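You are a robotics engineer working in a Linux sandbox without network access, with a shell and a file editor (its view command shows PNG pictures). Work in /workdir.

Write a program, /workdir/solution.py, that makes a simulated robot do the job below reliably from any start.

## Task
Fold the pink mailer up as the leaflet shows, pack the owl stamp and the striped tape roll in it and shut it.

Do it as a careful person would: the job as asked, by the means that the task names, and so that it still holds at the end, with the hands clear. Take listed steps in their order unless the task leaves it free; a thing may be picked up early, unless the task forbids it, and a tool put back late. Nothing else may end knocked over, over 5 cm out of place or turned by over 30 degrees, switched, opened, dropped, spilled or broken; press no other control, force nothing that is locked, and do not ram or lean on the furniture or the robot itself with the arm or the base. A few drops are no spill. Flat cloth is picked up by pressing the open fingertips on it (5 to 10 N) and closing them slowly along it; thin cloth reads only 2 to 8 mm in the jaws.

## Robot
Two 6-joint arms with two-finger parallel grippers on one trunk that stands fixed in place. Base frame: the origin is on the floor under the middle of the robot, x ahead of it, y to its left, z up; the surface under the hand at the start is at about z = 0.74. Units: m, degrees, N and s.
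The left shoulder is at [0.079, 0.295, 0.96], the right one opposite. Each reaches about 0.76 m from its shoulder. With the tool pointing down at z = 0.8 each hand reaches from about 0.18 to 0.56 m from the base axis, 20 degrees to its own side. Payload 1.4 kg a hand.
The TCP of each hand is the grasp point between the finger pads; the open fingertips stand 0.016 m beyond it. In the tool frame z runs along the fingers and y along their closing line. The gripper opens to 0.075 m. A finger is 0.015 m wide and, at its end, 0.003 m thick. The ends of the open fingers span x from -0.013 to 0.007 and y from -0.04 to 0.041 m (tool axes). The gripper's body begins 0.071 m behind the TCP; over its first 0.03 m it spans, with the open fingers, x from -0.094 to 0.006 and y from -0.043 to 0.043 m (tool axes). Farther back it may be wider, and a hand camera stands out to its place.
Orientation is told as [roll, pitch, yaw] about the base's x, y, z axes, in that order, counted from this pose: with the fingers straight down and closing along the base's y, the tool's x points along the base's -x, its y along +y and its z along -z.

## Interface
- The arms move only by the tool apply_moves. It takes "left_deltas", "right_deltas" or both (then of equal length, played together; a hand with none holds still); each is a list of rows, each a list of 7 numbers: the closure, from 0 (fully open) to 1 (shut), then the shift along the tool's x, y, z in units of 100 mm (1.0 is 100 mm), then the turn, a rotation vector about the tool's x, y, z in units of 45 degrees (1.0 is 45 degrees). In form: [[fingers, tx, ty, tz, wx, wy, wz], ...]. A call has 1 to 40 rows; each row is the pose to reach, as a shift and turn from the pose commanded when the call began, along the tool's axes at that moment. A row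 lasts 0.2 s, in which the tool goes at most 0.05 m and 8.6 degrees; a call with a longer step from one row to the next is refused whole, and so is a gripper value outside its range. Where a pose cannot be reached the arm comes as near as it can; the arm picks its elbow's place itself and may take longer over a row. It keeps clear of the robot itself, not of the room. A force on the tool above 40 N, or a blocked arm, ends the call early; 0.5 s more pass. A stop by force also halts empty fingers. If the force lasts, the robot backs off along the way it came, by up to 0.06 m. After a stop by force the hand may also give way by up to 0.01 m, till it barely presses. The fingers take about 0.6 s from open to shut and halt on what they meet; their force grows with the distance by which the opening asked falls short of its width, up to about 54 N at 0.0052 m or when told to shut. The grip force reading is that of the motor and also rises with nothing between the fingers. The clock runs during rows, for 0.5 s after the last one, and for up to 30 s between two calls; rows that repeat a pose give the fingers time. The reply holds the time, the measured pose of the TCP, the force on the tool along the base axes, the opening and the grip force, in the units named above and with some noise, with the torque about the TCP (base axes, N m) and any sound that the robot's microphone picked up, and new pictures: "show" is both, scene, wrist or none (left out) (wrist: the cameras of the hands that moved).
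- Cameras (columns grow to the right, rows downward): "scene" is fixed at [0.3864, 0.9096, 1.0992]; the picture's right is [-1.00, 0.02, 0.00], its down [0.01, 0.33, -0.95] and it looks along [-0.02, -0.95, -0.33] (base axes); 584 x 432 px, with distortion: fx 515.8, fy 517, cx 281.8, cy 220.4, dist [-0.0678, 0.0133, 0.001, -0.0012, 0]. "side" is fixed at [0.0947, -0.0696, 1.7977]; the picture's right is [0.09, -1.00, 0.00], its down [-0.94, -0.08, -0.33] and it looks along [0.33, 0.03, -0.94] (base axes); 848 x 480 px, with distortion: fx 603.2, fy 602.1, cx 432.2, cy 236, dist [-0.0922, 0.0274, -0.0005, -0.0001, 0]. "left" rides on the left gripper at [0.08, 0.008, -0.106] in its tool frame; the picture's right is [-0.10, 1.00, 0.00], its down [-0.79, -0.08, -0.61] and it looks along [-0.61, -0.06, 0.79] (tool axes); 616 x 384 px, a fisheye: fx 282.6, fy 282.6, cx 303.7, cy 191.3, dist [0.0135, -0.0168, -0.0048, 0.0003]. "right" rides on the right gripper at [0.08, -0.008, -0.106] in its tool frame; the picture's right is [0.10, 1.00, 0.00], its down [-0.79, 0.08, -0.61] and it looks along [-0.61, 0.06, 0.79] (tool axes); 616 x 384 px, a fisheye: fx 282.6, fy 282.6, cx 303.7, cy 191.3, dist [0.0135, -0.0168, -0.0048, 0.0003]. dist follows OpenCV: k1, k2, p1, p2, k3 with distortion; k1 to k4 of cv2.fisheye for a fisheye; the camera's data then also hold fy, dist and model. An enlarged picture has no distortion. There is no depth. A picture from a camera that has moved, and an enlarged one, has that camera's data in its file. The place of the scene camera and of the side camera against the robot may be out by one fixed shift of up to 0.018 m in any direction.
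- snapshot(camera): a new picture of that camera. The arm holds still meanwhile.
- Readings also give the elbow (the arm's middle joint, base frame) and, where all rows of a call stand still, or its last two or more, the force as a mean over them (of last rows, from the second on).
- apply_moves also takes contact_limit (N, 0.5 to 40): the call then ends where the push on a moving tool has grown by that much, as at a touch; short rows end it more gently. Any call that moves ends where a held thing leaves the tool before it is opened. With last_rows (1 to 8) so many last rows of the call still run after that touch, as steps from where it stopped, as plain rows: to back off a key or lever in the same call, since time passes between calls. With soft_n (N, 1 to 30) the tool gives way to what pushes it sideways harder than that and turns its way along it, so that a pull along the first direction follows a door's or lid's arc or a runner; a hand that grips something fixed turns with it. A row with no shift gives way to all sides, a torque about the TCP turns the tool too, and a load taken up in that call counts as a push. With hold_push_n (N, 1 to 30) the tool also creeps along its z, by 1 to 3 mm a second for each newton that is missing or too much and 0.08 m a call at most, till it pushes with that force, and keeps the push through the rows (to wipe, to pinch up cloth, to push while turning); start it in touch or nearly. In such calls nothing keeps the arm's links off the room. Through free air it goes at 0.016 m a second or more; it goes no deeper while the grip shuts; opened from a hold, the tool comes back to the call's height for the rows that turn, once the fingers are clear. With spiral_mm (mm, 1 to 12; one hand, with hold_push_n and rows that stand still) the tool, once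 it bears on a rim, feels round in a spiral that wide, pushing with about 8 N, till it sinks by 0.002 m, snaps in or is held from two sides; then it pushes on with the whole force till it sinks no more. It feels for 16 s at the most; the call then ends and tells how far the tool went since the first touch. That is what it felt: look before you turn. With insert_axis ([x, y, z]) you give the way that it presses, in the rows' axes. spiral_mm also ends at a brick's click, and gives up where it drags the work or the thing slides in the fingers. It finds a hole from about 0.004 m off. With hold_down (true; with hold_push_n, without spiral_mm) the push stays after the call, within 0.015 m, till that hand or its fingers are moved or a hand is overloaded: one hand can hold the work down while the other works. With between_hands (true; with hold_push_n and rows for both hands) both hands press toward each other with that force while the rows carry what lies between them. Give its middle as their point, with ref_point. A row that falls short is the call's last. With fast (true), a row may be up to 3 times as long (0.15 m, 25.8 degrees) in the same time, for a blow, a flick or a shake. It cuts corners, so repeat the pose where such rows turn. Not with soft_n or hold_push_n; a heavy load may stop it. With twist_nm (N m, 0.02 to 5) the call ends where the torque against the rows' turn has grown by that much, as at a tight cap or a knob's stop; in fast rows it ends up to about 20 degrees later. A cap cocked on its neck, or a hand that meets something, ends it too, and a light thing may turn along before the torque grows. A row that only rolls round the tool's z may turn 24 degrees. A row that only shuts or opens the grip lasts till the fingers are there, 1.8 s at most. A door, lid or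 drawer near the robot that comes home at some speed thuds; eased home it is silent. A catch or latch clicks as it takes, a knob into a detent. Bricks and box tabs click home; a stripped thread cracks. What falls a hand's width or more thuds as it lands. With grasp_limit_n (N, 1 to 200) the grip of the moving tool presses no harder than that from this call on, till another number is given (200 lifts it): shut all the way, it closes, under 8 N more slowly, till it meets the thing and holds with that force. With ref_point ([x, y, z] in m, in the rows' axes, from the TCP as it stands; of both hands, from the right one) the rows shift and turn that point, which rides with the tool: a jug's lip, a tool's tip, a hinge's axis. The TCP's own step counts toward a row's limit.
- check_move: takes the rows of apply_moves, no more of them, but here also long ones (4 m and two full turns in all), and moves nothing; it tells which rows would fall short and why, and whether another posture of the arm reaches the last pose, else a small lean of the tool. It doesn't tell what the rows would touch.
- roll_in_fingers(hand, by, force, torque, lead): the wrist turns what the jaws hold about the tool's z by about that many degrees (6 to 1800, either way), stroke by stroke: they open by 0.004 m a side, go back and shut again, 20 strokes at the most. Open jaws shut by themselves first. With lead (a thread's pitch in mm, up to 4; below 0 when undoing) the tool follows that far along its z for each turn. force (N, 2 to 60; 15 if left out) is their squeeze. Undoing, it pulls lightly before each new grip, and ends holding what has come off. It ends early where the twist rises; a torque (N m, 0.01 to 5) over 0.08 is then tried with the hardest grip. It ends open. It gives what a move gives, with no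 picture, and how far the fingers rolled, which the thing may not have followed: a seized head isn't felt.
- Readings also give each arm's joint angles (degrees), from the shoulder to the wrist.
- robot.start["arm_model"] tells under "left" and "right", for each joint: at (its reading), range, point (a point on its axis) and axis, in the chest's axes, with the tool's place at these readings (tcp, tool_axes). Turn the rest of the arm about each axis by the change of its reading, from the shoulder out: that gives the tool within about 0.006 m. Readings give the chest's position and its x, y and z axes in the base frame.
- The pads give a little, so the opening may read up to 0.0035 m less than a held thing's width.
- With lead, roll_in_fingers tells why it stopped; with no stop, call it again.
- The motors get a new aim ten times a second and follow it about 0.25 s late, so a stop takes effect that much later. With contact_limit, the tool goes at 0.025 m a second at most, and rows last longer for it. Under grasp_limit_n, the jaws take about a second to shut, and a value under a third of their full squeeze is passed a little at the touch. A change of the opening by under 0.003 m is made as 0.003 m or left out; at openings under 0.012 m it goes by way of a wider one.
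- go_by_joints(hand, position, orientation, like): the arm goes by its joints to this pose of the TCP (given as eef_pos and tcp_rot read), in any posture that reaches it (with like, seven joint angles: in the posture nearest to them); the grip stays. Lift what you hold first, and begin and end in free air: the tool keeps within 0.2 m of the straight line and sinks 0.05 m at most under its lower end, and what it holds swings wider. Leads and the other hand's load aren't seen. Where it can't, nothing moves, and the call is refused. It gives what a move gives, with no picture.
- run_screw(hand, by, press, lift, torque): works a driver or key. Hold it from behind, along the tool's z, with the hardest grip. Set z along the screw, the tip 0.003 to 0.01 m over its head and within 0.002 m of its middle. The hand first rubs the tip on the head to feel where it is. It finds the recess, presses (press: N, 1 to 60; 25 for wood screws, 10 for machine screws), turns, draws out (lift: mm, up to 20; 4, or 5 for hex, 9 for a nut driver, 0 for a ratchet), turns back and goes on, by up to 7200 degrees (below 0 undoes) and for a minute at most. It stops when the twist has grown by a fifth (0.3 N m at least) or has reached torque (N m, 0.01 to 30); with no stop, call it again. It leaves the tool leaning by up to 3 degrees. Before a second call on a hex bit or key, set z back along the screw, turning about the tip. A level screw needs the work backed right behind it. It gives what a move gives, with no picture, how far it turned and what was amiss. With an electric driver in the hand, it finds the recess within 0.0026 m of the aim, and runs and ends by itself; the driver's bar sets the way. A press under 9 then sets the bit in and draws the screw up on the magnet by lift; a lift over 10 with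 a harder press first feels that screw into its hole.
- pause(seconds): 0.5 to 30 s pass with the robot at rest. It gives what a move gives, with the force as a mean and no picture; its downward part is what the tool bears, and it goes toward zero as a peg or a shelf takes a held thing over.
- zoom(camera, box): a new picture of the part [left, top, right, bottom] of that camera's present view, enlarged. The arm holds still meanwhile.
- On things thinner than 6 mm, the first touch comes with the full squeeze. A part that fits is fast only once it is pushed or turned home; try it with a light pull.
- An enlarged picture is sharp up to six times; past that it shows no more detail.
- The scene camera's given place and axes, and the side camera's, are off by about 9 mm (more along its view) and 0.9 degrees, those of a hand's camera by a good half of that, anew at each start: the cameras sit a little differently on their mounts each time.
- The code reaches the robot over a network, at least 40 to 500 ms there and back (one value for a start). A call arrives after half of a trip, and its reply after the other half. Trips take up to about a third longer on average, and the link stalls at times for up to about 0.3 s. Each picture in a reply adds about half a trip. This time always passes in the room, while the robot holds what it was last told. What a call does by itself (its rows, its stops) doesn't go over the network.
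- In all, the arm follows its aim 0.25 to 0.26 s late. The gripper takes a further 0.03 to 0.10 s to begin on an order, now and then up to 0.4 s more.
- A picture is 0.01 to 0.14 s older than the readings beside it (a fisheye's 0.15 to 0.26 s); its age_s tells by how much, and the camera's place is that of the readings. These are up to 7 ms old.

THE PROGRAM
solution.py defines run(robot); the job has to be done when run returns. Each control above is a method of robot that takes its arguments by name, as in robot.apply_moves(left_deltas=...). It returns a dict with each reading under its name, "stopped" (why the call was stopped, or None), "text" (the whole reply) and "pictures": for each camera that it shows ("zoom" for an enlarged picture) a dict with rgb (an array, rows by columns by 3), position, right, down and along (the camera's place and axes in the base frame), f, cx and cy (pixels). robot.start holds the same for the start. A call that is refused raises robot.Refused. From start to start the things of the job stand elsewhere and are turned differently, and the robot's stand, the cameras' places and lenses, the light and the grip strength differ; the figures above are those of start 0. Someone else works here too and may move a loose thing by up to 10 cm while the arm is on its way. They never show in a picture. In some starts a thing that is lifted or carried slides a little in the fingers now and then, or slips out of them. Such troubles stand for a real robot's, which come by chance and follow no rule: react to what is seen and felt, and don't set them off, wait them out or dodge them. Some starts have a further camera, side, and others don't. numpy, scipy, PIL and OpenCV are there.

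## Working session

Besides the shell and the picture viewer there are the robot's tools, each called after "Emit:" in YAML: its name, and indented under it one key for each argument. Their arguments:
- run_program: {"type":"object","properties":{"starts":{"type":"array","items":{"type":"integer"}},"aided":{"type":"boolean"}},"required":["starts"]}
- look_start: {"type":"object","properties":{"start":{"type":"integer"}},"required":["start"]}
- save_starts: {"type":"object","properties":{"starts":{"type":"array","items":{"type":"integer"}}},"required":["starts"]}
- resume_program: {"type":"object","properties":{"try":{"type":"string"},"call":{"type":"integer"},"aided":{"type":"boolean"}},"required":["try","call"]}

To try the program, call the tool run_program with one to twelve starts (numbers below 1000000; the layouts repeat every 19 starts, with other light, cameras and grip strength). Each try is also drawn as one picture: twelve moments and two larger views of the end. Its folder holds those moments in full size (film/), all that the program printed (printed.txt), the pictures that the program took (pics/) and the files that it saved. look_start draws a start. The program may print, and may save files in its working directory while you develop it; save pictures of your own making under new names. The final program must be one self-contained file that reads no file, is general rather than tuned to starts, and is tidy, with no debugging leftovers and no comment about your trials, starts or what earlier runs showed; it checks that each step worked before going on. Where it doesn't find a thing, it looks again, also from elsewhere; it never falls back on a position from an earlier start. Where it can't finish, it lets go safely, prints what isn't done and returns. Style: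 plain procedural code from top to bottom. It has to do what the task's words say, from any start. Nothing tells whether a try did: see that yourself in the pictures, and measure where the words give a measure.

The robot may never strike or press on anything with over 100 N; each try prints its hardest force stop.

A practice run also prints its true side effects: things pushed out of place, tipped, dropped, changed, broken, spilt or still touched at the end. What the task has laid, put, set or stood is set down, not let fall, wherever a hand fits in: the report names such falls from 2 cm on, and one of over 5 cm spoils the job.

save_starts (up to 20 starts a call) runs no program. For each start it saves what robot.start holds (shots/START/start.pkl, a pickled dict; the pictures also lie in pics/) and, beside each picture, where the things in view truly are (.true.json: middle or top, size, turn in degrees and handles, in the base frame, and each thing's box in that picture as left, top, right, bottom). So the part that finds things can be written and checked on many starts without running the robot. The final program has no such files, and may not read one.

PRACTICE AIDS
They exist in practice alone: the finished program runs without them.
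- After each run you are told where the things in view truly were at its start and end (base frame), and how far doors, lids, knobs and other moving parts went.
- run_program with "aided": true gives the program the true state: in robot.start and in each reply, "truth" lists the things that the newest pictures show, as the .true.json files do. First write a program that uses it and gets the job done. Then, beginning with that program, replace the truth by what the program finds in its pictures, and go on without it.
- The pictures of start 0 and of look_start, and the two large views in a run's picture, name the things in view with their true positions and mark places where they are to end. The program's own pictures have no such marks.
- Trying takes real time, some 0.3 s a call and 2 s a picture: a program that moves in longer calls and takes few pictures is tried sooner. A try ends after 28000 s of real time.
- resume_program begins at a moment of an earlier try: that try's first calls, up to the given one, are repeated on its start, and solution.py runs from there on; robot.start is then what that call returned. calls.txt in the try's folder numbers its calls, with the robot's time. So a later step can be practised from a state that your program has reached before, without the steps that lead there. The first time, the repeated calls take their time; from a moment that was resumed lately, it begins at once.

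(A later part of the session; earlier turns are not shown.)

```bash
cd /workdir/dev/p; cat model.py ops.py
```

```text
# ---------------------------------------------------------------- the mailer

HALF = 0.0015


def make_panels():
    """The blank's panels as it lies flat: u to the right, v toward the lid, from the middle of the base."""
    panels = {}

    def add(name, parent, hinge, out, outline):
        outline, out = np.array(outline) / 1000, np.asarray(out, float)
        if cv2.contourArea(outline.astype(np.float32), True) < 0:
            outline = outline[::-1]
        hull = cv2.convexHull(outline.astype(np.float32))[:, 0].astype(float)
        normals = np.array([unit([e[1], -e[0]]) for e in np.roll(hull, -1, 0) - hull])
        grid = np.stack(np.meshgrid(*[np.linspace(a, b, 2 + int((b - a) / 0.009)) for a, b in zip(hull.min(0), hull.max(0))]), -1).reshape(-1, 2)
        limits, reach = np.sum(hull * normals, 1), outline @ out[:2] - hinge / 1000
        dots = np.r_[grid[(grid @ normals.T - limits).max(1) < 1e-4], hull]
        panels[name] = SimpleNamespace(parent=parent, hinge=out * hinge / 1000 + HALF * UP, out=out, axis=np.cross(out, UP),
                                       length=reach.max(), width=np.ptp(outline[reach < 1e-4] @ out[1::-1]), outline=outline, normals=normals, limits=limits,
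                                       dots=np.c_[dots, np.full(len(dots), HALF)], chain=panels[parent].chain + [name] if parent else [])

    def mirrored(half):
        return half + [(-u, v) for u, v in half[::-1]]

    add('base', None, 0, V, mirrored([(88.3, -51.6), (88.3, 51.6)]))
    add('front wall', 'base', 51.6, -V, mirrored([(4, -104.5), (8.5, -108), (10.5, -114.3), (85, -114.3), (85, -51.6)]))
    add('back wall', 'base', 51.6, V, mirrored([(85, 51.6), (85, 114.5)]))
    add('lid', 'back wall', 114.5, V, mirrored([(76.5, 114.5), (76.5, 213.5)]))
    add('tuck flap', 'lid', 213.5, V, mirrored([(72.5, 213.5), (72.5, 249), (70.8, 257), (66, 264), (59, 268.7), (51, 270.3)]))
    ear = np.array([(85, 54.7), (128, 54.7), (131.7, 58.5), (131.7, 96.5), (107.5, 110.5), (85, 112)])
    wing = np.array([(76.5, 117), (85, 117.5), (95, 121), (104, 127), (112, 135), (120, 145), (130.5, 159), (130.5, 187.5), (76.5, 206.5)])
    for side, s in SIDE.items():
        def strip(near, wide, far, narrow):
            return [(s * near, -wide), (s * far, -narrow), (s * far, narrow), (s * near, wide)]
        add(side + ' front ear', 'front wall', 85, s * U, ear * [s, -1])
        add(side + ' back ear', 'back wall', 85, s * U, ear * [s, 1])
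        add(side + ' outer wall', 'base', 88.3, s * U, strip(88.3, 52.7, 151.3, 52.7))
        add(side + ' wall top', side + ' outer wall', 151.3, s * U, strip(151.3, 48.9, 158, 48.7))
        add(side + ' inner wall', side + ' wall top', 158, s * U, strip(158, 48.7, 218.5, 45.7))
        add(side + ' lid wing', 'lid', 76.5, s * U, wing * [s, 1])
    return panels


def make_edges():
    """Points along the panels' edges, their directions, their panels and the crease that each lies on."""
    found = []
    for i, (name, p) in enumerate(PANELS.items()):
        for a, b in zip(p.outline, np.roll(p.outline, -1, 0)):
            n, along = max(1, int(np.linalg.norm(b - a) / 0.004)), np.r_[unit(b - a), 0]
            for t in (np.arange(n) + 0.5) / n:
                x = np.r_[a + (b - a) * t, HALF]
                creases = [j for j, (other, q) in enumerate(PANELS.items())
                           if q.parent and name in (other, q.parent) and abs(along @ q.axis) > 0.99 and abs((x - q.hinge) @ q.out) < 1e-4]
                if abs(x[0]) < 0.218 or abs(x[1]) > 0.012:
                    found.append((x, along, i, creases[0] if creases else 0))
    return [np.array(column) for column in zip(*found)]


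PANELS = make_panels()
HINGES = list(PANELS)[1:]
BACK_EARS, FRONT_EARS, INNER_WALLS, WINGS = [[side + k for side in SIDE] for k in (' back ear', ' front ear', ' inner wall', ' lid wing')]
MOVES_WITH = np.array([[k in p.chain for k in HINGES] for p in PANELS.values()])
EDGE_POINTS, EDGE_ALONG, EDGE_PANEL, EDGE_CREASE = make_edges()


def folded(name, angle):
    p = PANELS[name]
    R = rotv(p.axis * np.radians(angle))
    return T(p.hinge - R @ p.hinge, R)


def panel_frames(box, angles):
    frames = {'base': box}
    for name in HINGES:
        frames[name] = frames[PANELS[name].parent] @ folded(name, angles[name])
    return frames


def card_points(names, **angles):
    """Points on some panels, in the mailer's frame."""
    frames = panel_frames(np.eye(4), {**S.angles, **angles})
    return np.concatenate([NOTHING] + [apply(frames[k], PANELS[k].dots) for k in names])


def carried(name):
    """A panel and those that hang on it."""
    return [k for k, p in PANELS.items() if name in p.chain]


def card_but(without=(), *more, **angles):
    return np.concatenate([card_points([k for k in PANELS if k not in without], **angles), *more])


def crease(name, at=0.):
    """A point on a flap's hinge, the way the flap points when unfolded, the way it rises and its axis, in the mailer's frame."""
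    p = PANELS[name]
    M = panel_frames(np.eye(4), S.angles)[p.parent]
    return apply(M, p.hinge + at * np.abs(p.axis)), M[:3, :3] @ p.out, M[:3, 2], M[:3, :3] @ p.axis


# ---------------------------------------------------------------- folding flaps

CREASE_STIFFNESS = 1.9


def kept(angle):
    """The fold that a crease keeps after it was bent this far."""
    return 0.575 * max(angle - 9, 0)


def moment(name, angle):
    """What it takes to hold a crease at this angle."""
    if name == 'front wall':
        return 0.22 * ramp(angle - S.angles[name], 0, 12)
    return CREASE_STIFFNESS * PANELS[name].width * np.radians(max(0, angle - max(S.angles[name], kept(angle))))


def side_of(name):
    return SIDE[name.split()[0]]


def flip_ways(name, at, sign, lean):
    hinge, out, _, axis = crease(name, at)
    behind = 0.01 if name in INNER_WALLS else 0.008
    span = PANELS[name].length + behind
    grip = grip_for(span + 0.005)
    R = rot(axis, -np.degrees(CARD / span) - 0.5) @ frame(rot(out, lean) @ -UP, sign * axis)
    finger = -np.sign(R[:, 1] @ out)
    tip = np.array([corner(R, -UP)[0], finger * HALF_OPEN * (1 - grip), 0.016])
    place = hinge - behind * out + HALF * UP
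    ways = [way(place + z * UP, R, grip, tip) for z in (0.06, 0.005, -0.003)]
    ways.append(way(place + 0.25 * span * out - 0.002 * UP, R, grip, tip - 0.25 * span * finger * V, -17 * UP))
    tip = tip * [1, 0, 1] + finger * (span / 2 + 0.001) * V
    ways += [way(place - 0.001 * out, rot(axis, a) @ R, grip, tip, -17 * UP) for a in np.linspace(3, 45, 8)]
    return ways + [shifted(ways[-1], 0.04 * (UP - ways[-1].pose[:3, 2]))], abs(lean) * 1e-4


def flip(names):
    """One finger presses behind a flat flap's crease, the other grips its edge, and the hand tips the flap up."""
    def jobs():
        spots = {name: [0.0775] if name in BACK_EARS else [-0.028, 0.028] if name in INNER_WALLS else [-0.045, 0.045] for name in names}
        return [(options(flip_ways, product([name], spots[name], (1, -1), LEANS), card_but()), None) for name in names]

    o, _ = plan(jobs)
    S.folds = o.choice[:1]
    h, ways = approach(o)
    settle(h, ways[1])
    follow(0.003, rest=1, **{h: ways[2]})
    follow(0.005, rest=1, **{h: ways[3]})
    line('press', h, ways[1].point, h, ways[1].point * [1, -1, 1])  #D
    for w in ways[3:-1]:
        w.grip += 0.25
    follow(rest=1, limit=11, **{h: ways[3]})
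    follow(0.01, 3, **{h: ways[4:-1]})
    line('turn', h, ways[4].point)  #D
    R, wide = ways[-2].pose[:3, :3], min(S.last[h + '_opening'] / 2 + 0.004, HALF_OPEN)
    tip = ways[-2].point * [1, 0, 1] + np.sign(ways[-2].point[1]) * wide * V
    free = way(in_box(h, tip - np.sign(tip[1]) * 0.004 * V), R, grip_for(2 * wide), tip)
    follow(rest=1, limit=200, **{h: pushing(free, -6 * UP)})
    follow(**{h: [shifted(free, z * UP) for z in (0.015, 0.06)]})
    expect(o.choice[0], kept(38), 5)
    check(h, *S.folds)


def sweep_ways(name, at, tilt, lean, roll, end):
    """The shut fingers get under a raised flap, lift its edge with their side and push it over with their tip."""
    hinge, out, up, axis = crease(name, at)
    length, begin = PANELS[name].length, S.angles[name]
    R = frame(-up - np.tan(np.radians(tilt)) * out + np.tan(np.radians(lean)) * axis, -out) @ rot(UP, roll)
    tip = corner(np.eye(3), R.T @ rot(axis, 90 - tilt) @ up)
    shank = unit(np.array([0.0065 if tip[0] > 0.004 else tip[0] * 1.2, tip[1] * 2.2, 0]) - tip)
    rise = R @ shank
    steep = np.degrees(np.arctan2(rise @ up, rise @ out))
    floor = 0.002 + (R @ (tip - corner(R, -up))) @ up
    ways = []
    for a in np.linspace(begin, end, 2 + int((end - begin) / 8)):
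        along, normal = rot(axis, a) @ out, rot(axis, a) @ up
        if a < steep:
            deep = np.clip((length * along @ up - floor) / (rise @ up), 0.003, 0.013)
            point, radius, push = tip + shank * deep, length, rot(axis, steep) @ up
        else:
            point, radius, push = corner(R, normal), length - 0.013, normal
        ways.append(way(hinge + radius * along - HALF * normal, R, 1., point, moment(name, a) / radius * push / (push @ normal)))
    ways = [shifted(ways[0], 0.02 * out + 0.035 * up), shifted(ways[0], 0.015 * out + 0.002 * up), *ways]
    return ways if steep < 70 else None, steep * 2e-4 + abs(lean) * 1e-4


def sweep_job(name):
    if name == 'front wall':
        spots, end, holds = (-0.045, -0.025, 0.025, 0.045), 134, [(u * U + 0.032 * V, U) for u in (-0.04, 0, 0.04)]
    else:
        spots, end, holds = [0.0775], 165, [(-side_of(name) * u * U + 0.083 * V, across) for u in (0, 0.03) for across in (U, V)]
    swept = [card_points(carried(name), **{name: a}) for a in (70, 100, 130, 150, 165)]
    return (options(sweep_ways, product([name], spots, (25, 35, 45), range(-30, 31, 15), range(-90, 91, 30), [end]), card_but(carried(name)), most=200),
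            options(press_ways, [(*spot, 0.6, sign, lean, 17) for spot, sign, lean in product(holds, (1, -1), range(-30, 31, 10))], card_but((), *swept)))


def sweep(names):
    """Folds a raised flap far over, so that it springs back to upright, while the other hand holds the blank down."""
    o, helper = plan(lambda: [sweep_job(name) for name in names])
    name, at, end = o.choice[0], o.choice[1], o.choice[-1]
    S.folds = carried(name)
    hold(helper)
    h, ways = approach(o)
    hinge, out, up, axis = crease(name, at)
    settle(h, ways[1], 0.0015)
    track(h, ways[2:])
    if name == 'front wall':
        # Its ears meet the blank now, so the wall takes a firm push and some time.
        last = ways[-1]
        follow(0.002, **{h: [way(hinge + rot(axis, a) @ (apply(last.pose, last.point) - hinge), last.pose[:3, :3], 1., last.point,
                                 min(12, 5 + a) * unit(-up - 0.35 * out)) for a in range(5, 26, 5)]})
        line('hard', h, last.point, helper.hand, TIP)  #D
        note(S.robot.pause(seconds=30))
        line('waited', h, last.point)  #D
        for ear in FRONT_EARS:
            expect(ear, -22, 10)
    S.trim[h] *= 0
    back = [pushing(w, w.force * t) for w, t in zip(ways[::-1], np.linspace(1, 0, 1 + int((end - kept(end) + 12) / 8)))]
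    follow(0.008, **{h: back + [shifted(back[-1], 0.015 * out + 0.01 * up), shifted(back[-1], 0.03 * out + 0.06 * up)]})
    expect(name, 89, 6)
    let_go(helper.hand)
    check(h, *S.folds)


def curl_ways(name, at, radius, sign, lean):
    """One open finger takes a flap round its upright crease; then both pinch it against the panel that it hangs on."""
    hinge, out, up, axis = crease(name, at)
    rising = axis * np.sign(axis @ UP)
    c, s = cs(lean)
    R = frame(-c * rising - s * out, sign * (c * out - s * rising))
    finger, ways = np.sign(R[:, 1] @ up), []
    ahead = R.T @ -out * 0.018 * np.tan(np.radians(max(0, 41 - lean))) * (sign > 0)
    for a in [*np.arange(S.angles[name], 150, 12), 158]:
        along, normal = rot(axis, a) @ out, rot(axis, a) @ up
        place = hinge + radius * along - HALF * normal
        grip = grip_for(radius + 0.018 if a < 100 else (place - hinge) @ up + HALF + 0.003 * ramp(a, 140, 100))
        push = moment(name, a) / radius * normal
        ways.append(way(place, R, grip, corner(R, normal, grip, finger) + ahead * ramp(a, 0, 25), push if a < 100 else (push @ out) * out))
    ways.append(way(hinge - radius * out + 0.003 * up, R, 1., corner(R, -out) * [1, 0, 1] + ahead))
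    behind = shifted(ways[0], (0.018 * cs(min(S.angles[name], 0))[1] - 0.011) * up)
    return [shifted(behind, -0.03 * R[:, 2] - 0.015 * up), shifted(behind, -0.015 * R[:, 2] - 0.005 * up), behind, *ways], 0.3 * np.linalg.norm(ahead)


def curl_job(name):
    at, radius, held, spots, force, most = ((-0.0856, 0.033, 'front wall', (0.022, 0.04), 12, 84) if name in FRONT_EARS
                                            else (0.1745, 0.038, 'tuck flap', (0, 0.02, 0.04), 2, 180))
    swept = [card_points([name], **{name: a}) for a in (45, 90, 135, 172)]
    touched = [name, PANELS[name].parent, held]
    holds = product([held], [-side_of(name) * u for u in spots], (1, -1), range(-60, 61, 15), [force], [most])
    return (options(curl_ways, product([name], [at], [radius], (1, -1), range(0, 91, 15)), card_but(touched), np.concatenate([card_points(touched), *swept])),
            options(clamp_ways, holds, card_but([held], *swept), card_points([held])))


def curl(names):
    """Folds a flap on an upright panel right over while the other hand steadies the panel."""
    o, helper = plan(lambda: [curl_job(name) for name in names])
    name, held = o.choice[0], helper.choice[0]
    S.folds, set_before = [held, name], S.angles[held]
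    hold(helper)
    expect(held, min(set_before, helper.choice[-1]), 3)
    check(helper.hand)
    h, ways = approach(o)
    follow(0.01, **{h: ways[1]})
    settle(h, ways[2], 0.002)
    track(h, ways[3:-1])
    follow(0.005, rest=3, **{h: ways[-1]})
    line('pinched', h, ways[-1].point, helper.hand, TIP)  #D
    S.trim[h] *= 0
    back = [pushing(w, NO_FORCE) for w in ways[3:-1][:-8:-1]]
    follow(0.008, **{h: back + [shifted(back[-1], -0.07 * back[-1].pose[:3, 2])]})
    let_go(helper.hand)
    expect(name, 93, 6)
    expect(held, set_before, 2)
    check(h, name)


# ---------------------------------------------------------------- back wall and sides

def raise_ways(ear, sign, lean, fold, end):
    """The hand takes a back ear and turns the back wall up by it."""
    hinge, out, up, axis = crease(ear, 0.076)
    along, free, back = rot(axis, fold) @ out, rot(axis, S.angles[ear]) @ out, np.cross(up, U)
    c, s = cs(lean)
    R = frame(-c * along - s * back, sign * back)
    ways = [way(hinge + r * free, R, 0.5) for r in (0.07, 0.056)] + [way(hinge + 0.024 * along, R, grip) for grip in (0.5, 1.)]
    hinge, out, up, axis = crease('back wall', side_of(ear) * 0.085)
    for a in np.linspace(S.angles['back wall'], end, 10)[1:]:
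        turn = rot(axis, a - S.angles['back wall'])
        pose = T(hinge - turn @ hinge, turn) @ ways[3].pose
        lever = np.interp(a, [50, 87], [0.06, 0.0264])
        at = hinge - lever * V
        ways.append(way(at, pose[:3, :3], 1., apply(np.linalg.inv(pose), at), -moment('back wall', a) / lever * UP))
    return ways, abs(fold - 88) * 1.5e-4 + (87 - end) * 1e-3


def raisings(ear, ends):
    moving = carried('back wall')
    return options(raise_ways, product([ear], (-1, 1), range(12, 61, 8), (100, 88, 76), ends), card_but(moving), moved=card_points(set(moving) - {ear}))


def raise_wall(o):
    h, ways = approach(o)
    settle(h, ways[1], 0.002)
    follow(0.005, rest=1, **{h: ways[2:4]})
    line('clamped', h, TIP)  #D
    follow(0.008, 3, rest=1, **{h: ways[4:]})
    line('raised %s' % np.round(apply(ways[-1].pose, TIP) * 1000), h, TIP)  #D
    return h, ways


def free_ear(h):
    """Opens a hand where it stands and draws it back along its fingers."""
    S.trim[h] *= 0
    here = np.linalg.inv(S.box) @ true_pose(h)
    free = way(apply(here, TIP), here[:3, :3], S.grip[h])
    follow(0.005, **{h: free})
    free.grip = 0.5
    follow(0.008, **{h: [free, free, shifted(free, -0.035 * here[:3, 2]), shifted(free, -0.05 * here[:3, 2] + 0.01 * UP)]})
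    S.holding[h] = None


def crease_back_wall(_):
    """Stands the back wall up and lets it spring back half way."""
    o, _ = plan(lambda: [(raisings(ear, (87, 72)), None) for ear in BACK_EARS])
    S.folds, begin, end = ['back wall', o.choice[0]], S.angles['back wall'], o.choice[-1]
    h, ways = raise_wall(o)
    note(S.robot.pause(seconds=30))
    line('waited', h, TIP)  #D
    angles = np.linspace(begin, end, 10)
    follow(0.008, 3, **{h: [pushing(w, w.force * ramp(a, kept(end), end)) for w, a in zip(ways[:2:-1], angles[::-1]) if a > kept(end) - 4]})
    line('down', h, TIP)  #D
    free_ear(h)
    expect('back wall', kept(end), 5)
    expect(o.choice[0], S.angles[o.choice[0]], 5)
    check(h, *S.folds)


def side_panels(side):
    return [side + k for k in (' outer wall', ' wall top', ' inner wall')]


# Stages of rolling a side: steps, the three folds, the finger's place on the inner wall, its push and the hand's tilt.
ROLL = [(2, 2, 9, 36, 0.047, 1.5, 45), (5, 48, 10, 36, 0.047, 1.2, 24), (4, 88, 3, 21, 0.008, 1.8, 20), (2, 92, 15, 36, 0.008, 9, 15),
        (6, 91, 102, 38, 0.010, 10, 9), (2, 90, 70, 27, 0.014, 4, 15), (2, 88, 64, 25, 0.05, 1.5, 15), (2, 90, 88, 32, 0.052, 2.8, 3),
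        (3, 90, 96, 61, 0.054, 2.8, -6), (2, 90, 79, 89, 0.054, 0, -3), (2, 90, 70, 110, 0.054, 0, 0)]
SCRAPE = 5
DOUBLE_WALL = (0.0098, 0.0094, 0.0101, 0.009)


def side_ways(side, at, sign, lean, steepest):
    """One finger lifts a side flap and takes it over the ears; the other comes down outside, and both pinch the double wall."""
    names, (outer, _, inner) = side_panels(side), [PANELS[k] for k in side_panels(side)]
    out, axis = outer.out, outer.axis
    upright, ways = frame(rot(out, lean) @ -UP, sign * axis), []
    finger = -np.sign(upright[:, 1] @ out)
    stages = [np.array([*[S.angles[k] for k in names], 0.047, 0, 45])]
    for steps, *stage in ROLL:
        stages += list(np.linspace(stages[-1], stage, steps + 1)[1:])
    for *folds, radius, force, tilt in stages:
        M, total = np.linalg.multi_dot([folded(k, a) for k, a in zip(names, folds)]), sum(folds)
        R, normal = rot(axis, -min(tilt, steepest)) @ upright, M[:3, 2]
        edge, shank = apply(M, inner.hinge + at * V + inner.length * out - HALF * UP), unit([0, 0.2 * finger, -1])
        if R @ shank @ normal > 0 and total < 90:
            floor = 0.002 + R @ (corner(R, normal) - corner(R, -UP)) @ UP
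            place, along = edge, shank * np.clip((edge[2] - floor) / (R @ shank)[2], 0.003, inner.length - radius)
        else:
            place, along = edge - (inner.length - radius) * M[:3, :3] @ out, 0
        grip = grip_for((outer.hinge - place) @ out / abs(R[:, 1] @ out) + np.interp(total, [185, 205, 250, 270], [0.01, 0.003, 0.002, 0.002]))
        ways.append(way(place, R, grip, corner(R, normal, grip, finger) + along, force * (normal if total < 180 else normal * UP)))
    ways[-1].grip = grip_for(DOUBLE_WALL[0])
    ways.append(pushing(ways[-1], -9 * UP))
    return [shifted(ways[0], 0.02 * out + 0.035 * UP), shifted(ways[0], 0.018 * out + 0.002 * UP), *ways], abs(lean) * 5e-5


def side_job(side):
    """Till a side locks the back wall, the other hand holds that up by its far ear; then it holds the box by a wall."""
    far, inside = OTHER[side], [side + ' front ear', side + ' back ear']
    choices = product([side], (-0.028, -0.014, 0, 0.014), (1, -1), range(-30, 31, 10), (30, 45))
    workers = options(side_ways, choices, card_but(side_panels(side) + inside, **{'back wall': 87}))
    if far not in S.locked:
        return workers, raisings(far + ' back ear', [87])
    front = product(['front wall'], [SIDE[far] * u for u in (0.02, 0.045)], (1, -1), range(-60, 61, 15), [10])
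    flank = product([far + ' outer wall'], (-0.02, 0, 0.02), (1, -1), range(-60, 61, 15), [10])
    return workers, (options(clamp_ways, front, card_but(['front wall']), card_points(['front wall']))
                     + options(clamp_ways, flank, card_but(side_panels(far) + [far + ' front ear', far + ' back ear'])))


def roll_side(sides):
    """Rolls a side over the ears till its tab clicks into the slot."""
    o, helper = plan(lambda: [side_job(side) for side in sides])
    side = o.choice[0]
    S.folds = ['back wall', *side_panels(side)]
    if S.locked:
        hold(helper)
    else:
        raise_wall(helper)
        S.holding[helper.hand] = True
        expect('back wall', 86, 3)
        expect(helper.choice[0], helper.choice[3], 4)
    check(helper.hand)
    h, ways = approach(o)
    settle(h, ways[1], 0.0015)
    track(h, ways[2:-SCRAPE], 0.004)
    S.trim[h] *= 0.3
    S.clicks = 0
    for w in ways[-SCRAPE:-1]:
        follow(0.004, 3, rest=1, **{h: w})
        line('scrape %s g%.1f' % (np.round(apply(w.pose, w.point) * 1000), S.last[h + '_grasp_force']), h, w.point)  #D
    seat_tab(h, ways[-1].pose[:3, :3])
    for name, angle in zip(side_panels(side) + [side + ' front ear', side + ' back ear'], (90, 81, 99, 90, 90)):
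        expect(name, angle, 1.5)
    check(h)
    if not S.clicks:
        raise Trouble('the tab has not clicked')
    press_top(side, h)
    (let_go if S.locked else free_ear)(helper.hand)
    S.locked.append(side)
    check(helper.hand)


def seat_tab(h, R):
    """The fingers slide down the loosely pinched double wall till its tab clicks into the slot."""
    S.trim[h] *= 0
    flat, low = in_box(h) * [1, 1, 0], corner(R, -UP)
    for i, gap in enumerate(DOUBLE_WALL):
        if S.clicks:
            break
        if i or in_box(h, low)[2] < 0.014:
            top = way(flat + 0.028 * UP, R, grip_for(0.016))
            follow(0.006, **{h: [way(in_box(h), R, top.grip), top]})
            follow(rest=2, **{h: way(flat + 0.028 * UP, R, grip_for(gap))})
        begin = in_box(h)[2]
        for force in (4, 7, 10, 13):
            follow(0.004, rest=1, **{h: way(flat + (begin - 0.007) * UP, R, grip_for(gap), force=-force * UP)})
            line('slide %.1f %d g%.1f' % (gap * 1000, force, S.last[h + '_grasp_force']), h, TIP)  #D
            if in_box(h)[2] < begin - 0.007:
                break
        follow(0.01, **{h: way(in_box(h), R, grip_for(gap), force=-2 * UP)})
    free = way(in_box(h), R, grip_for(0.024))
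    follow(0.01, **{h: [free, free, shifted(free, 0.075 * UP)]})


def press_top(side, h):
    """Presses the top of a double wall, which sends the tab right home."""
    spots = [SIDE[side] * 0.083 * U + v * V + 0.064 * UP for v in (-0.025, -0.01, 0.005)]
    presses = options(press_ways, product(spots, [V, U], [0.75, 1.], (1, -1), range(-30, 31, 10), [15]), card_but(side_panels(side)), hands=[h])
    found = [o for o in rated(presses, S.box) if (o.choice[1] is V) == (o.choice[2] < 1) and arm_room(o.balls, balls_now(OTHER[h])) > 0.008]
    if found:
        hold(found[0])
        let_go(h)
        for name in side_panels(side):
            expect(name, 90, 1)


# ---------------------------------------------------------------- the lid

def bend_ways(at, sign, lean, turn, end=122):
    """The hand takes the tuck flap and turns it over, bearing down on the lid; it opens, and one finger presses the flap on."""
    ways, cost = clamp_ways('tuck flap', at, sign, lean)
    hinge, out, up, axis = crease('tuck flap', at)
    fold = apply(np.linalg.inv(ways[3].pose), hinge)
    ways, held = ways[:4], ways[3].pose[:3, :3]
    for a in np.linspace(S.angles['tuck flap'], turn, 8):
        R = rot(axis, a - S.angles['tuck flap']) @ held
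        ways.append(way(hinge + 0.004 * ramp(a, 0, 20) * up, R, 1., fold, -5 * out - 1.5 * ramp(a, 0, 20) * up))
    finger = -np.sign(held[:, 1] @ up)

    def on_flap(a, gap, force):
        along, normal = rot(axis, a) @ out, rot(axis, a) @ up
        tip = corner(R, -(rot(axis, turn) @ out), grip_for(gap), finger) * [1, 0, 1] + finger * gap / 2 * V
        return way(hinge + 0.015 * up + 0.039 * along - HALF * normal, R, grip_for(gap), tip, force * (-out - 0.3 * up))

    ways += [on_flap(a, 0.04, 4.5) for a in np.linspace(turn + 2, end + 9, 7)]
    ways += [on_flap(a, 0.04, force) for a, force in ((end - 10, 3), (end - 30, 1.5))] + [on_flap(55, 0.07, 0)]
    return ways + [shifted(ways[-1], 0.012 * out - 0.045 * R[:, 2])], cost + (75 - turn) * 3e-4


def bend_tuck(_):
    o, _ = plan(lambda: [(options(bend_ways, product((-0.04, 0, 0.04), (1, -1), range(-60, 61, 15), (60, 75)), card_but(['tuck flap'])), None)])
    S.folds = ['lid', 'tuck flap']
    h, ways = approach(o)
    settle(h, ways[1], 0.002)
    follow(0.005, rest=1, **{h: ways[2:4]})
    follow(0.004, 3, **{h: ways[4:12]})
    line('turned', h, ways[11].point)  #D
    track(h, ways[12:19])
    note(S.robot.pause(seconds=20))
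    line('waited', h, ways[18].point)  #D
    S.trim[h] *= 0
    follow(0.008, **{h: ways[19:]})
    expect('tuck flap', 66, 6)
    expect('lid', S.angles['lid'] + 7, 4)
    loosen(0.01, 2)
    check(h, *S.folds)


def on_lid(lid, tuck, name, v):
    """A point on the outside of the lid or of the tuck flap, with the lid this far over from upright."""
    M = folded('back wall', S.angles['back wall']) @ folded('lid', lid + 90 - S.angles['back wall'])
    return apply(M if name == 'lid' else M @ folded(name, tuck), v * V)


# Stages of shutting: the lid's lean, the tuck flap's fold and the push down.
SHUT = [(11, 78, 1.5), (15, 94, 2.5), (16, 106, 3), (17, 117, 3.5), (19, 128, 4), (28, 128, 4), (37, 128, 4.5), (46, 127, 4.5),
        (54, 124, 5), (61, 119, 5), (68, 114, 5.5), (75, 107, 5.5)]


def close_ways(at, sign, lean, reach):
    """One fingertip presses the tuck flap down; the other meets the lid, and both pinch them into a roof and lead it in."""
    upright, ways = frame(rot(V, lean) @ -UP, sign * U), []
    rear = np.sign(upright[:, 1] @ V)
    lid, tuck = S.angles['lid'] + S.angles['back wall'] - 90, S.angles['tuck flap']

    def tips(place, tilt, gap, down, finger):
        return way(place + at * U, rot(U, tilt) @ upright, grip_for(gap), [corner(upright, -UP)[0], finger * gap / 2, 0.016], -down * UP)

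    for a, t, down in [(lid, tuck, 0)] + [(max(a, lid + 3), max(t, tuck + 8) if a < 20 else t, down) for a, t, down in SHUT]:
        front = np.maximum(on_lid(a, t, 'tuck flap', 0.2495), [-1, -0.045, 0.069])
        span = on_lid(a, t, 'lid', 0.2135 - reach) - front
        tilt, gap = np.degrees(np.arctan2(span @ UP, span @ V)), np.linalg.norm(span) + 0.012 * ramp(t, 105, 80)
        ways.append(tips(front, max(tilt, -14), min(0.075, gap), down, -rear))
    for a, share in ((77, 0.8), (82, 0.4), (87, 0.1), (90, 0)):
        ways.append(tips(on_lid(a, 0, 'lid', 0.2135 - reach), tilt * share, gap + 0.012, 6, rear))
    return [shifted(ways[0], 0.035 * UP), shifted(ways[0], 0.008 * UP), *ways], abs(lean) * 1e-4


def close_lid(_):
    o, _ = plan(lambda: [(options(close_ways, product((-0.015, 0, 0.015), (1, -1), range(-30, 31, 15), [0.045]), card_but(carried('lid') + ['front wall'])), None)])
    S.folds = ['lid', 'tuck flap']
    h, ways = approach(o)
    settle(h, ways[1], 0.002)
    track(h, ways[2:], 0.004)
    S.trim[h] *= 0
    follow(rest=2, **{h: pushing(ways[-1], -10 * UP)})
    line('pressed', h, ways[-1].point)  #D
    follow(0.01, **{h: [pushing(ways[-1], NO_FORCE), shifted(ways[-1], 0.06 * UP)]})
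    expect('lid', 90, 3)
    expect('tuck flap', 89, 2)
    loosen(0.01, 2)
    check(h, 'lid')
```

```bash
cd /workdir/dev/p; cat place.py main.py pack.py
```

```text
# ---------------------------------------------------------------- taking hold

CARD = 2 * HALF
LEANS = range(-30, 41, 10)


def press_ways(spot, across, grip, sign, lean, force):
    """Two fingertips come down on flat card and press it."""
    R = frame(rot(across, lean) @ -UP, sign * np.cross(across, UP))
    tip = corner(R, -UP) * [1, 0, 1]
    ways = [way(spot + z * UP, R, grip, tip) for z in (0.05, 0.012, CARD)]
    return ways + [pushing(ways[-1], -force * UP)], abs(lean) * 1e-4


def clamp_ways(name, at, sign, lean, force=0, most=180):
    """The fingers take an upright panel by its faces, from above, and press it down; they lean it back to the most that it may stand at."""
    hinge, out, up, axis = crease(name, at)
    along, normal = rot(axis, S.angles[name]) @ out, rot(axis, S.angles[name]) @ up
    R = frame(rot(normal, lean) @ -along, sign * axis)
    place = hinge + (PANELS[name].length - 0.023) * along
    ways = [way(place + z * along, R, 0.55) for z in (0.05, 0.034, 0)] + [way(place, R, 1.), way(place, R, 1., force=-force * along)]
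    back, spring = rot(axis, min(0, most - S.angles[name])), 0.4 * np.clip(S.angles[name] - most, 0, 8)
    return ways + [way(hinge + back @ (place - hinge), back @ R, 1., force=-force * along - spring * normal)], abs(lean) * 1.2e-4


def hold(o):
    h, ways = approach(o)
    settle(h, ways[1], 0.002)
    follow(0.005, rest=1, **{h: ways[2:]})
    S.holding[h] = ways[-2::-1]
    line('hold', h, ways[1].point)  #D


def let_go(h):
    ways, S.holding[h] = S.holding[h], None
    follow(0.01, **{h: ways})


# ---------------------------------------------------------------- placing the mailer

CLEAR = 0.018
WORKSPACE = np.array([[0.24, -0.08, -175], [0.5, 0.32, -5]])
HANDY = np.array([0.39, 0.13, -90])


def card_room(places):
    """How far the mailer stays from the things round it, and its base from the table's edge, at each of some places."""
    M = np.array(list(panel_frames(np.eye(4), S.angles).values()))[EDGE_PANEL[::3]]
    dots = laid_out(np.einsum('nij,nj->ni', M[:, :3, :3], EDGE_POINTS[::3]) + M[:, :3, 3], places)
    base = laid_out(np.c_[PANELS['base'].outline, np.zeros(4)], places)
    return np.minimum(S.things.query(dots, distance_upper_bound=0.03)[0].min(1), base[..., 0].min(1) - S.edge + 0.008)


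def route_to(goal):
    """Places through which the mailer can slide to a goal without brushing anything, or None."""
    here = flat_place(S.box)
    need = min(CLEAR, card_room(here[None])[0]) - 0.004
    middles = [(here + goal) / 2, np.r_[goal[:2], here[2]], np.r_[here[:2], goal[2]]]
    for aside, middle in product([(0, 0, 0), (0, 0.04, 0), (-0.03, 0.02, 0), (-0.03, 0.07, 0)], middles):
        legs = [(here, middle + aside), (middle + aside, goal)]
        path = np.concatenate([np.linspace(a, b, 2 + int(np.abs((b - a) / [0.012, 0.012, 4]).max()))[1:] for a, b in legs])
        if card_room(path).min() >= need:
            return path


def better_place(jobs, least_cost, top):
    """The route to a place where one of the jobs can be done with more merit than that, or None."""
    here, path = flat_place(S.box), None
    places = np.random.default_rng(0).uniform(*WORKSPACE, (4000, 3))
    if not handles():
        places[:, 2] = here[2]
    places = places[card_room(places) > CLEAR]
    scale = [0.025, 0.025, 6e-5]
    effort = np.linalg.norm((places - here) * scale, axis=1) + np.linalg.norm((places - HANDY) * scale, axis=1) - np.linalg.norm((here - HANDY) * scale)
    for count, i in enumerate(np.argsort(effort)):
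        if merit(ROOMY, least_cost) - effort[i] < top or path is not None and count > 250:
            break
        found = best(flat_pose(*places[i]), jobs)
        if found and found.merit - effort[i] > top:
            route = route_to(places[i])
            if route is not None:
                path, top = route, found.merit - effort[i]
                S.why = 'room %.0f cost %.0f/%.0f n%d' % (found.room * 1000, found.cost * 1000, least_cost * 1000, count)  #D
    return path


def plan(make_jobs):
    """Chooses one of some jobs and the hands' ways for it, after moving the mailer if the arms lack room where it lies."""
    for moves_left in range(4, -1, -1):
        jobs = [job for job in make_jobs() if [] not in job]
        found = best(S.box, jobs)
        least_cost = min([sum(min(group.options[0].cost for group in side) for side in job if side) for job in jobs], default=0)
        if not jobs or not moves_left or found and found.merit > merit(0.012, least_cost + 0.004):
            break
        if moves_left == 4:
            find_tray(overview())
        path = better_place(jobs, least_cost, found.merit + 0.003 if found else -np.inf)
        if path is None:
            break
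        print('  move', np.round(flat_place(S.box), 3), '->', np.round(path[-1], 3), S.why, 'from', found and '%.0f cost %.0f' % (found.room * 1000, found.cost * 1000))  #D
        carry([flat_pose(*place) for place in path])
    if found is None:
        raise Trouble('no room for the hands')
    S.room = found.room  #D
    return found.worker, found.helper


def handles():
    """Places on upright panels by which the mailer can be taken."""
    if S.angles['front wall'] > 65:
        return [('front wall', at) for at in (-0.04, -0.02, 0.02, 0.04)]
    return [(name, 0.0775) for name in BACK_EARS if S.angles[name] > 65]


def taken_along(M, w):
    M = np.linalg.inv(S.box) @ M
    return way(apply(M @ w.pose, w.point), M[:3, :3] @ w.pose[:3, :3], w.grip, w.point, w.force)


def carry_ways(name, at, sign, lean, path):
    ways, _ = clamp_ways(name, at, sign, lean)
    return ways[:4] + [taken_along(M, ways[3]) for M in path] + [taken_along(path[-1], w) for w in ways[2::-1]], 0.01 * (1 + ways[0].pose[2, 2])


def drag_ways(turn, sign, lean, path):
    """With nothing to take hold of, the shut fingers press on the blank's middle and slide it."""
    ways, cost = press_ways(np.array([0, 0.06, 0]), rot(UP, turn) @ U, 1., sign, lean, 9)
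    pull = pushing(ways[3], ways[3].force + 3 * unit((np.linalg.inv(S.box) @ path[-1])[:3, 3]))
    return ways + [taken_along(M, pull) for M in path[:-1]] + [taken_along(path[-1], w) for w in ways[::-1]], cost


def carry(path):
    """Slides the mailer along a path, or as far along it as one grasp allows."""
    for share in (1, 0.7, 0.45, 0.25):
        part = path[:int(np.ceil(len(path) * share))]
        ways = [group for name, at in handles() for group in options(carry_ways, product([name], [at], (1, -1), range(-45, 46, 15), [part]), moved=card_but([name]))]
        found = best(S.box, [(ways or options(drag_ways, product(range(0, 180, 30), (1, -1), (-15, 0, 15), [part]), moved=card_but()), None)])
        if found and found.room > 0.005:
            break
    if not found:
        raise Trouble('the mailer cannot be moved')
    S.room = found.room  #D
    h, ways = approach(found.worker)
    settle(h, ways[1], 0.002)
    follow(0.006, rest=1, **{h: ways[2:4]})
    before = true_pose(h)
    follow(0.012, 4, rest=1, **{h: ways[4:-3]})
    if handles():
        settle(h, ways[-4], 0.003)
    after = true_pose(h)
    line('carried', h, TIP)  #D
    follow(0.01, **{h: ways[-3:]})
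    R = rotv(logr(after[:3, :3] @ before[:3, :3].T) * UP)
    S.box = T((apply(after, TIP) - R @ apply(before, TIP)) * [1, 1, 0], R) @ S.box
    loosen(0.008, 3)
    check(h)


# ---------------------------------------------------------------- the job

def recover():
    """Frees the hands and takes a fresh look at the mailer and at the folds that were being made."""
    free_hands()
    for h in HANDS:
        park(h)
    loosen(0.015, 5)
    if not look(*HANDS, *S.fixed, folds=S.folds):
        raise Trouble('the mailer is not to be seen')


def insist(what, action, left_to_do):
    """Repeats an action on what is left of a step till nothing is."""
    for _ in range(len(left_to_do()) + 3):
        if not left_to_do():
            break
        try:
            action(left_to_do())
            mark(what)  #D
        except (Trouble, S.robot.Refused) as trouble:
            print('Trying again to %s: %s' % (what, trouble))
            troubled()  #D
            recover()
    if left_to_do():
        raise Trouble('could not %s' % what)


def short_of(angle, names):
    return lambda: [name for name in names if S.angles[name] < angle]


STEPS = [('lift the back ears', flip, short_of(9, BACK_EARS)),
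         ('fold the back ears', sweep, short_of(78, BACK_EARS)),
         ('lift the front and side flaps', flip, short_of(9, ['front wall', *INNER_WALLS])),
         ('crease the back wall', crease_back_wall, short_of(38, ['back wall'])),
         ('fold the front wall up', sweep, short_of(83, ['front wall'])),
         ('fold the front ears in', curl, short_of(78, FRONT_EARS)),
         ('lock the sides', roll_side, lambda: [side for side in SIDE if side not in S.locked]),
         ('pack the stamp and the tape', pack, lambda: [name for name in ITEMS if name not in S.packed]),
         ('fold the lid wings', curl, short_of(84, WINGS)),
         ('fold the tuck flap', bend_tuck, short_of(55, ['tuck flap'])),
         ('shut the lid', close_lid, short_of(85, ['lid']))]


def run(robot):
    set_up(robot)
    steps = list(STEPS)
    try:
        survey()
        while steps:
            insist(*steps[0])
            steps.pop(0)
    except (Trouble, robot.Refused) as trouble:
        print('Stopped: %s. Still to do: %s.' % (trouble, ', '.join(step[0] for step in steps)))
        free_hands()
    for h in HANDS:
        park(h)


# ---------------------------------------------------------------- packing

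ITEMS = {'owl stamp': 0.042, 'tape roll': 0.048}
PAD = np.array([-0.003, 0, 0.009])
PAD_HEIGHT = 0.011
TRAY_FLOOR = 0.004
SLOT = 0.028


def pick_ways(name, turn, lean):
    M = np.linalg.inv(S.box) @ flat_pose(*S.places[name])
    R = frame(-UP, M[:3, :3] @ rot(UP, turn) @ V) @ rot(V, lean)
    on_tray = (np.abs(apply(np.linalg.inv(flat_pose(*S.places['tray'])), [*S.places[name][:2], TABLE])[:2]) < [0.06, 0.09]).all()
    place = M[:3, 3] + (PAD_HEIGHT + (TRAY_FLOOR if on_tray else CARD * in_mailer(name))) * UP
    grip = grip_for(ITEMS[name] + (0.008 if in_mailer(name) else 0.02))
    return [way(place + z * UP, R, grip, PAD) for z in (0.1, 0.025, 0)], abs(lean) * 1e-4


def put_ways(name, u, v, sign, lean, tilt):
    R = rot(U, tilt) @ frame(-UP, sign * U) @ rot(V, lean)
    place = np.array([u, v, CARD + PAD_HEIGHT])
    ways = [way(place + 0.085 * UP - tilt * 0.001 * V, R, grip_for(ITEMS[name]), PAD), way(place + 0.012 * UP, R, grip_for(ITEMS[name]), PAD)]
    return ways + [way(place, R, grip_for(ITEMS[name] + 0.004), PAD, -3 * UP)], abs(lean) * 1e-4 + tilt * 5e-4


def in_mailer(name):
    return (np.abs(apply(np.linalg.inv(S.box), [*S.places[name][:2], TABLE])[:2]) < [0.066, 0.036]).all()


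def picks(name, **only):
    turns = (0, 180) if name == 'owl stamp' else range(0, 360, 20)
    furnish(without=name)
    found = rated(options(pick_ways, product([name], turns, only.get('leans', range(-45, 46, 15))), card_but(), most=300), S.box, only.get('hands', HANDS))
    furnish()
    return found


def put_job(name, h, leans):
    slots = [-np.sign(at[0]) * SLOT for at in S.packed.values()] or [-SLOT, SLOT]
    return options(put_ways, product([name], slots, (-0.003, 0), (1, -1), leans, (0, 5)), card_but(['base']), hands=[h]), None


def seek(name):
    """Looks for a thing all over the table, from afar and then from nearer."""
    for attempt in range(5):
        views = overview() if not attempt else [glance(apply(np.linalg.inv(S.box), [*S.places['tray'][:2], TABLE]) * (attempt % 2), 90 * attempt)]
        if find_item(views, name, S.places['tray'], 0.16) or find_item(views, name, (0.42, 0, 0), 0.45):
            return
    raise Trouble('the %s is not to be seen' % name)


def holds(h, name):
    return ITEMS[name] - 0.007 < S.last[h + '_opening'] < ITEMS[name] + 0.011


def pick_up(name):
    """Takes a thing with the hand and the lean with which it can also be put into the mailer."""
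    def jobs():
        found = [o for o in picks(name) if o.room > 0.006]
        return [put_job(name, h, {o.choice[2] for o in found if o.hand == h}) for h in HANDS]

    seek(name)
    put, _ = plan(jobs)
    h, lean = put.hand, put.choice[4]
    park(OTHER[h])
    for _ in range(4):
        found = picks(name, hands=[h], leans=[lean])
        if not found:
            raise Trouble('the %s is out of reach' % name)
        o, expected = min(found, key=lambda o: apart(S.box @ o.ways[0].pose, S.command[h])[1] * 4e-5 - merit(o.room, o.cost)), S.places[name]
        go_line(o)  #D
        travel(h, o.ways[0])
        view = picture(h)
        if not (find_item([view], name, expected, 0.025) or find_item([view], name, expected, 0.13)):
            raise Trouble('the %s is not where it was' % name)
        if np.linalg.norm((S.places[name] - expected)[:2]) < 0.012:
            break
    turn = o.choice[1] + expected[2] - S.places[name][2]
    ways, _ = pick_ways(name, turn if name == 'tape roll' else 180 * round(turn / 180), lean)
    settle(h, ways[1], 0.002)
    follow(0.006, rest=1, **{h: ways[2]})
    line('down', h, PAD)  #D
    for w in ways:
        w.grip = 1.
    follow(rest=5, limit=20, **{h: ways[2]})
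    line('gripped', h, PAD)  #D
    if not holds(h, name):
        raise Trouble('the %s is not in the fingers' % name)
    S.carrying, S.lean = h, lean
    del S.places[name]
    furnish()
    follow(0.01, **{h: ways[1::-1]})


def put_in(name):
    """Sets the thing in the fingers down in the mailer."""
    h = S.carrying
    found = best(S.box, [put_job(name, h, [S.lean])]) or best(S.box, [put_job(name, h, range(-45, 46, 15))])
    if found is None:
        raise Trouble('no room to put the %s in' % name)
    ways = found.worker.ways
    go_line(found.worker)  #D
    free = ways[2].grip
    for w in ways:
        w.grip = 1.
    travel(h, ways[0])
    still_there(h)
    if not holds(h, name):
        raise Trouble('the %s has slipped' % name)
    settle(h, ways[0], 0.0015)
    line('above', h, PAD)  #D
    track(h, [shifted(ways[1], 0.03 * UP), ways[1]], 0.008)
    follow(0.004, rest=1, **{h: ways[2]})
    line('set', h, PAD)  #D
    S.carrying = None
    for w in ways:
        w.grip = grip_for(max(S.last[h + '_opening'] + 0.0065, 2 * HALF_OPEN * (1 - free)))
    follow(rest=3, limit=200, **{h: ways[2]})
    line('opened', h, PAD)  #D
    follow(0.008, **{h: [pushing(ways[2], NO_FORCE), ways[1], ways[0]]})
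    S.packed[name] = found.worker.choice[1:3]
    check(h)


def pack(names):
    """Puts a thing into the mailer and sees that it lies there."""
    name, S.folds = names[0], []
    if S.carrying and not holds(S.carrying, name):
        S.carrying = None
    if not S.carrying:
        pick_up(name)
    put_in(name)
    at = apply(S.box, [*S.packed.pop(name), 0])
    for turn in (90, 0, 180):
        if find_item([glance(np.array([0, -0.01, 0.02]), turn)], name, (*at[:2], 0), 0.04) and in_mailer(name):
            S.packed[name] = apply(np.linalg.inv(S.box), [*S.places.pop(name)[:2], TABLE])[:2]
            return
    raise Trouble('the %s does not lie in the mailer' % name)
```

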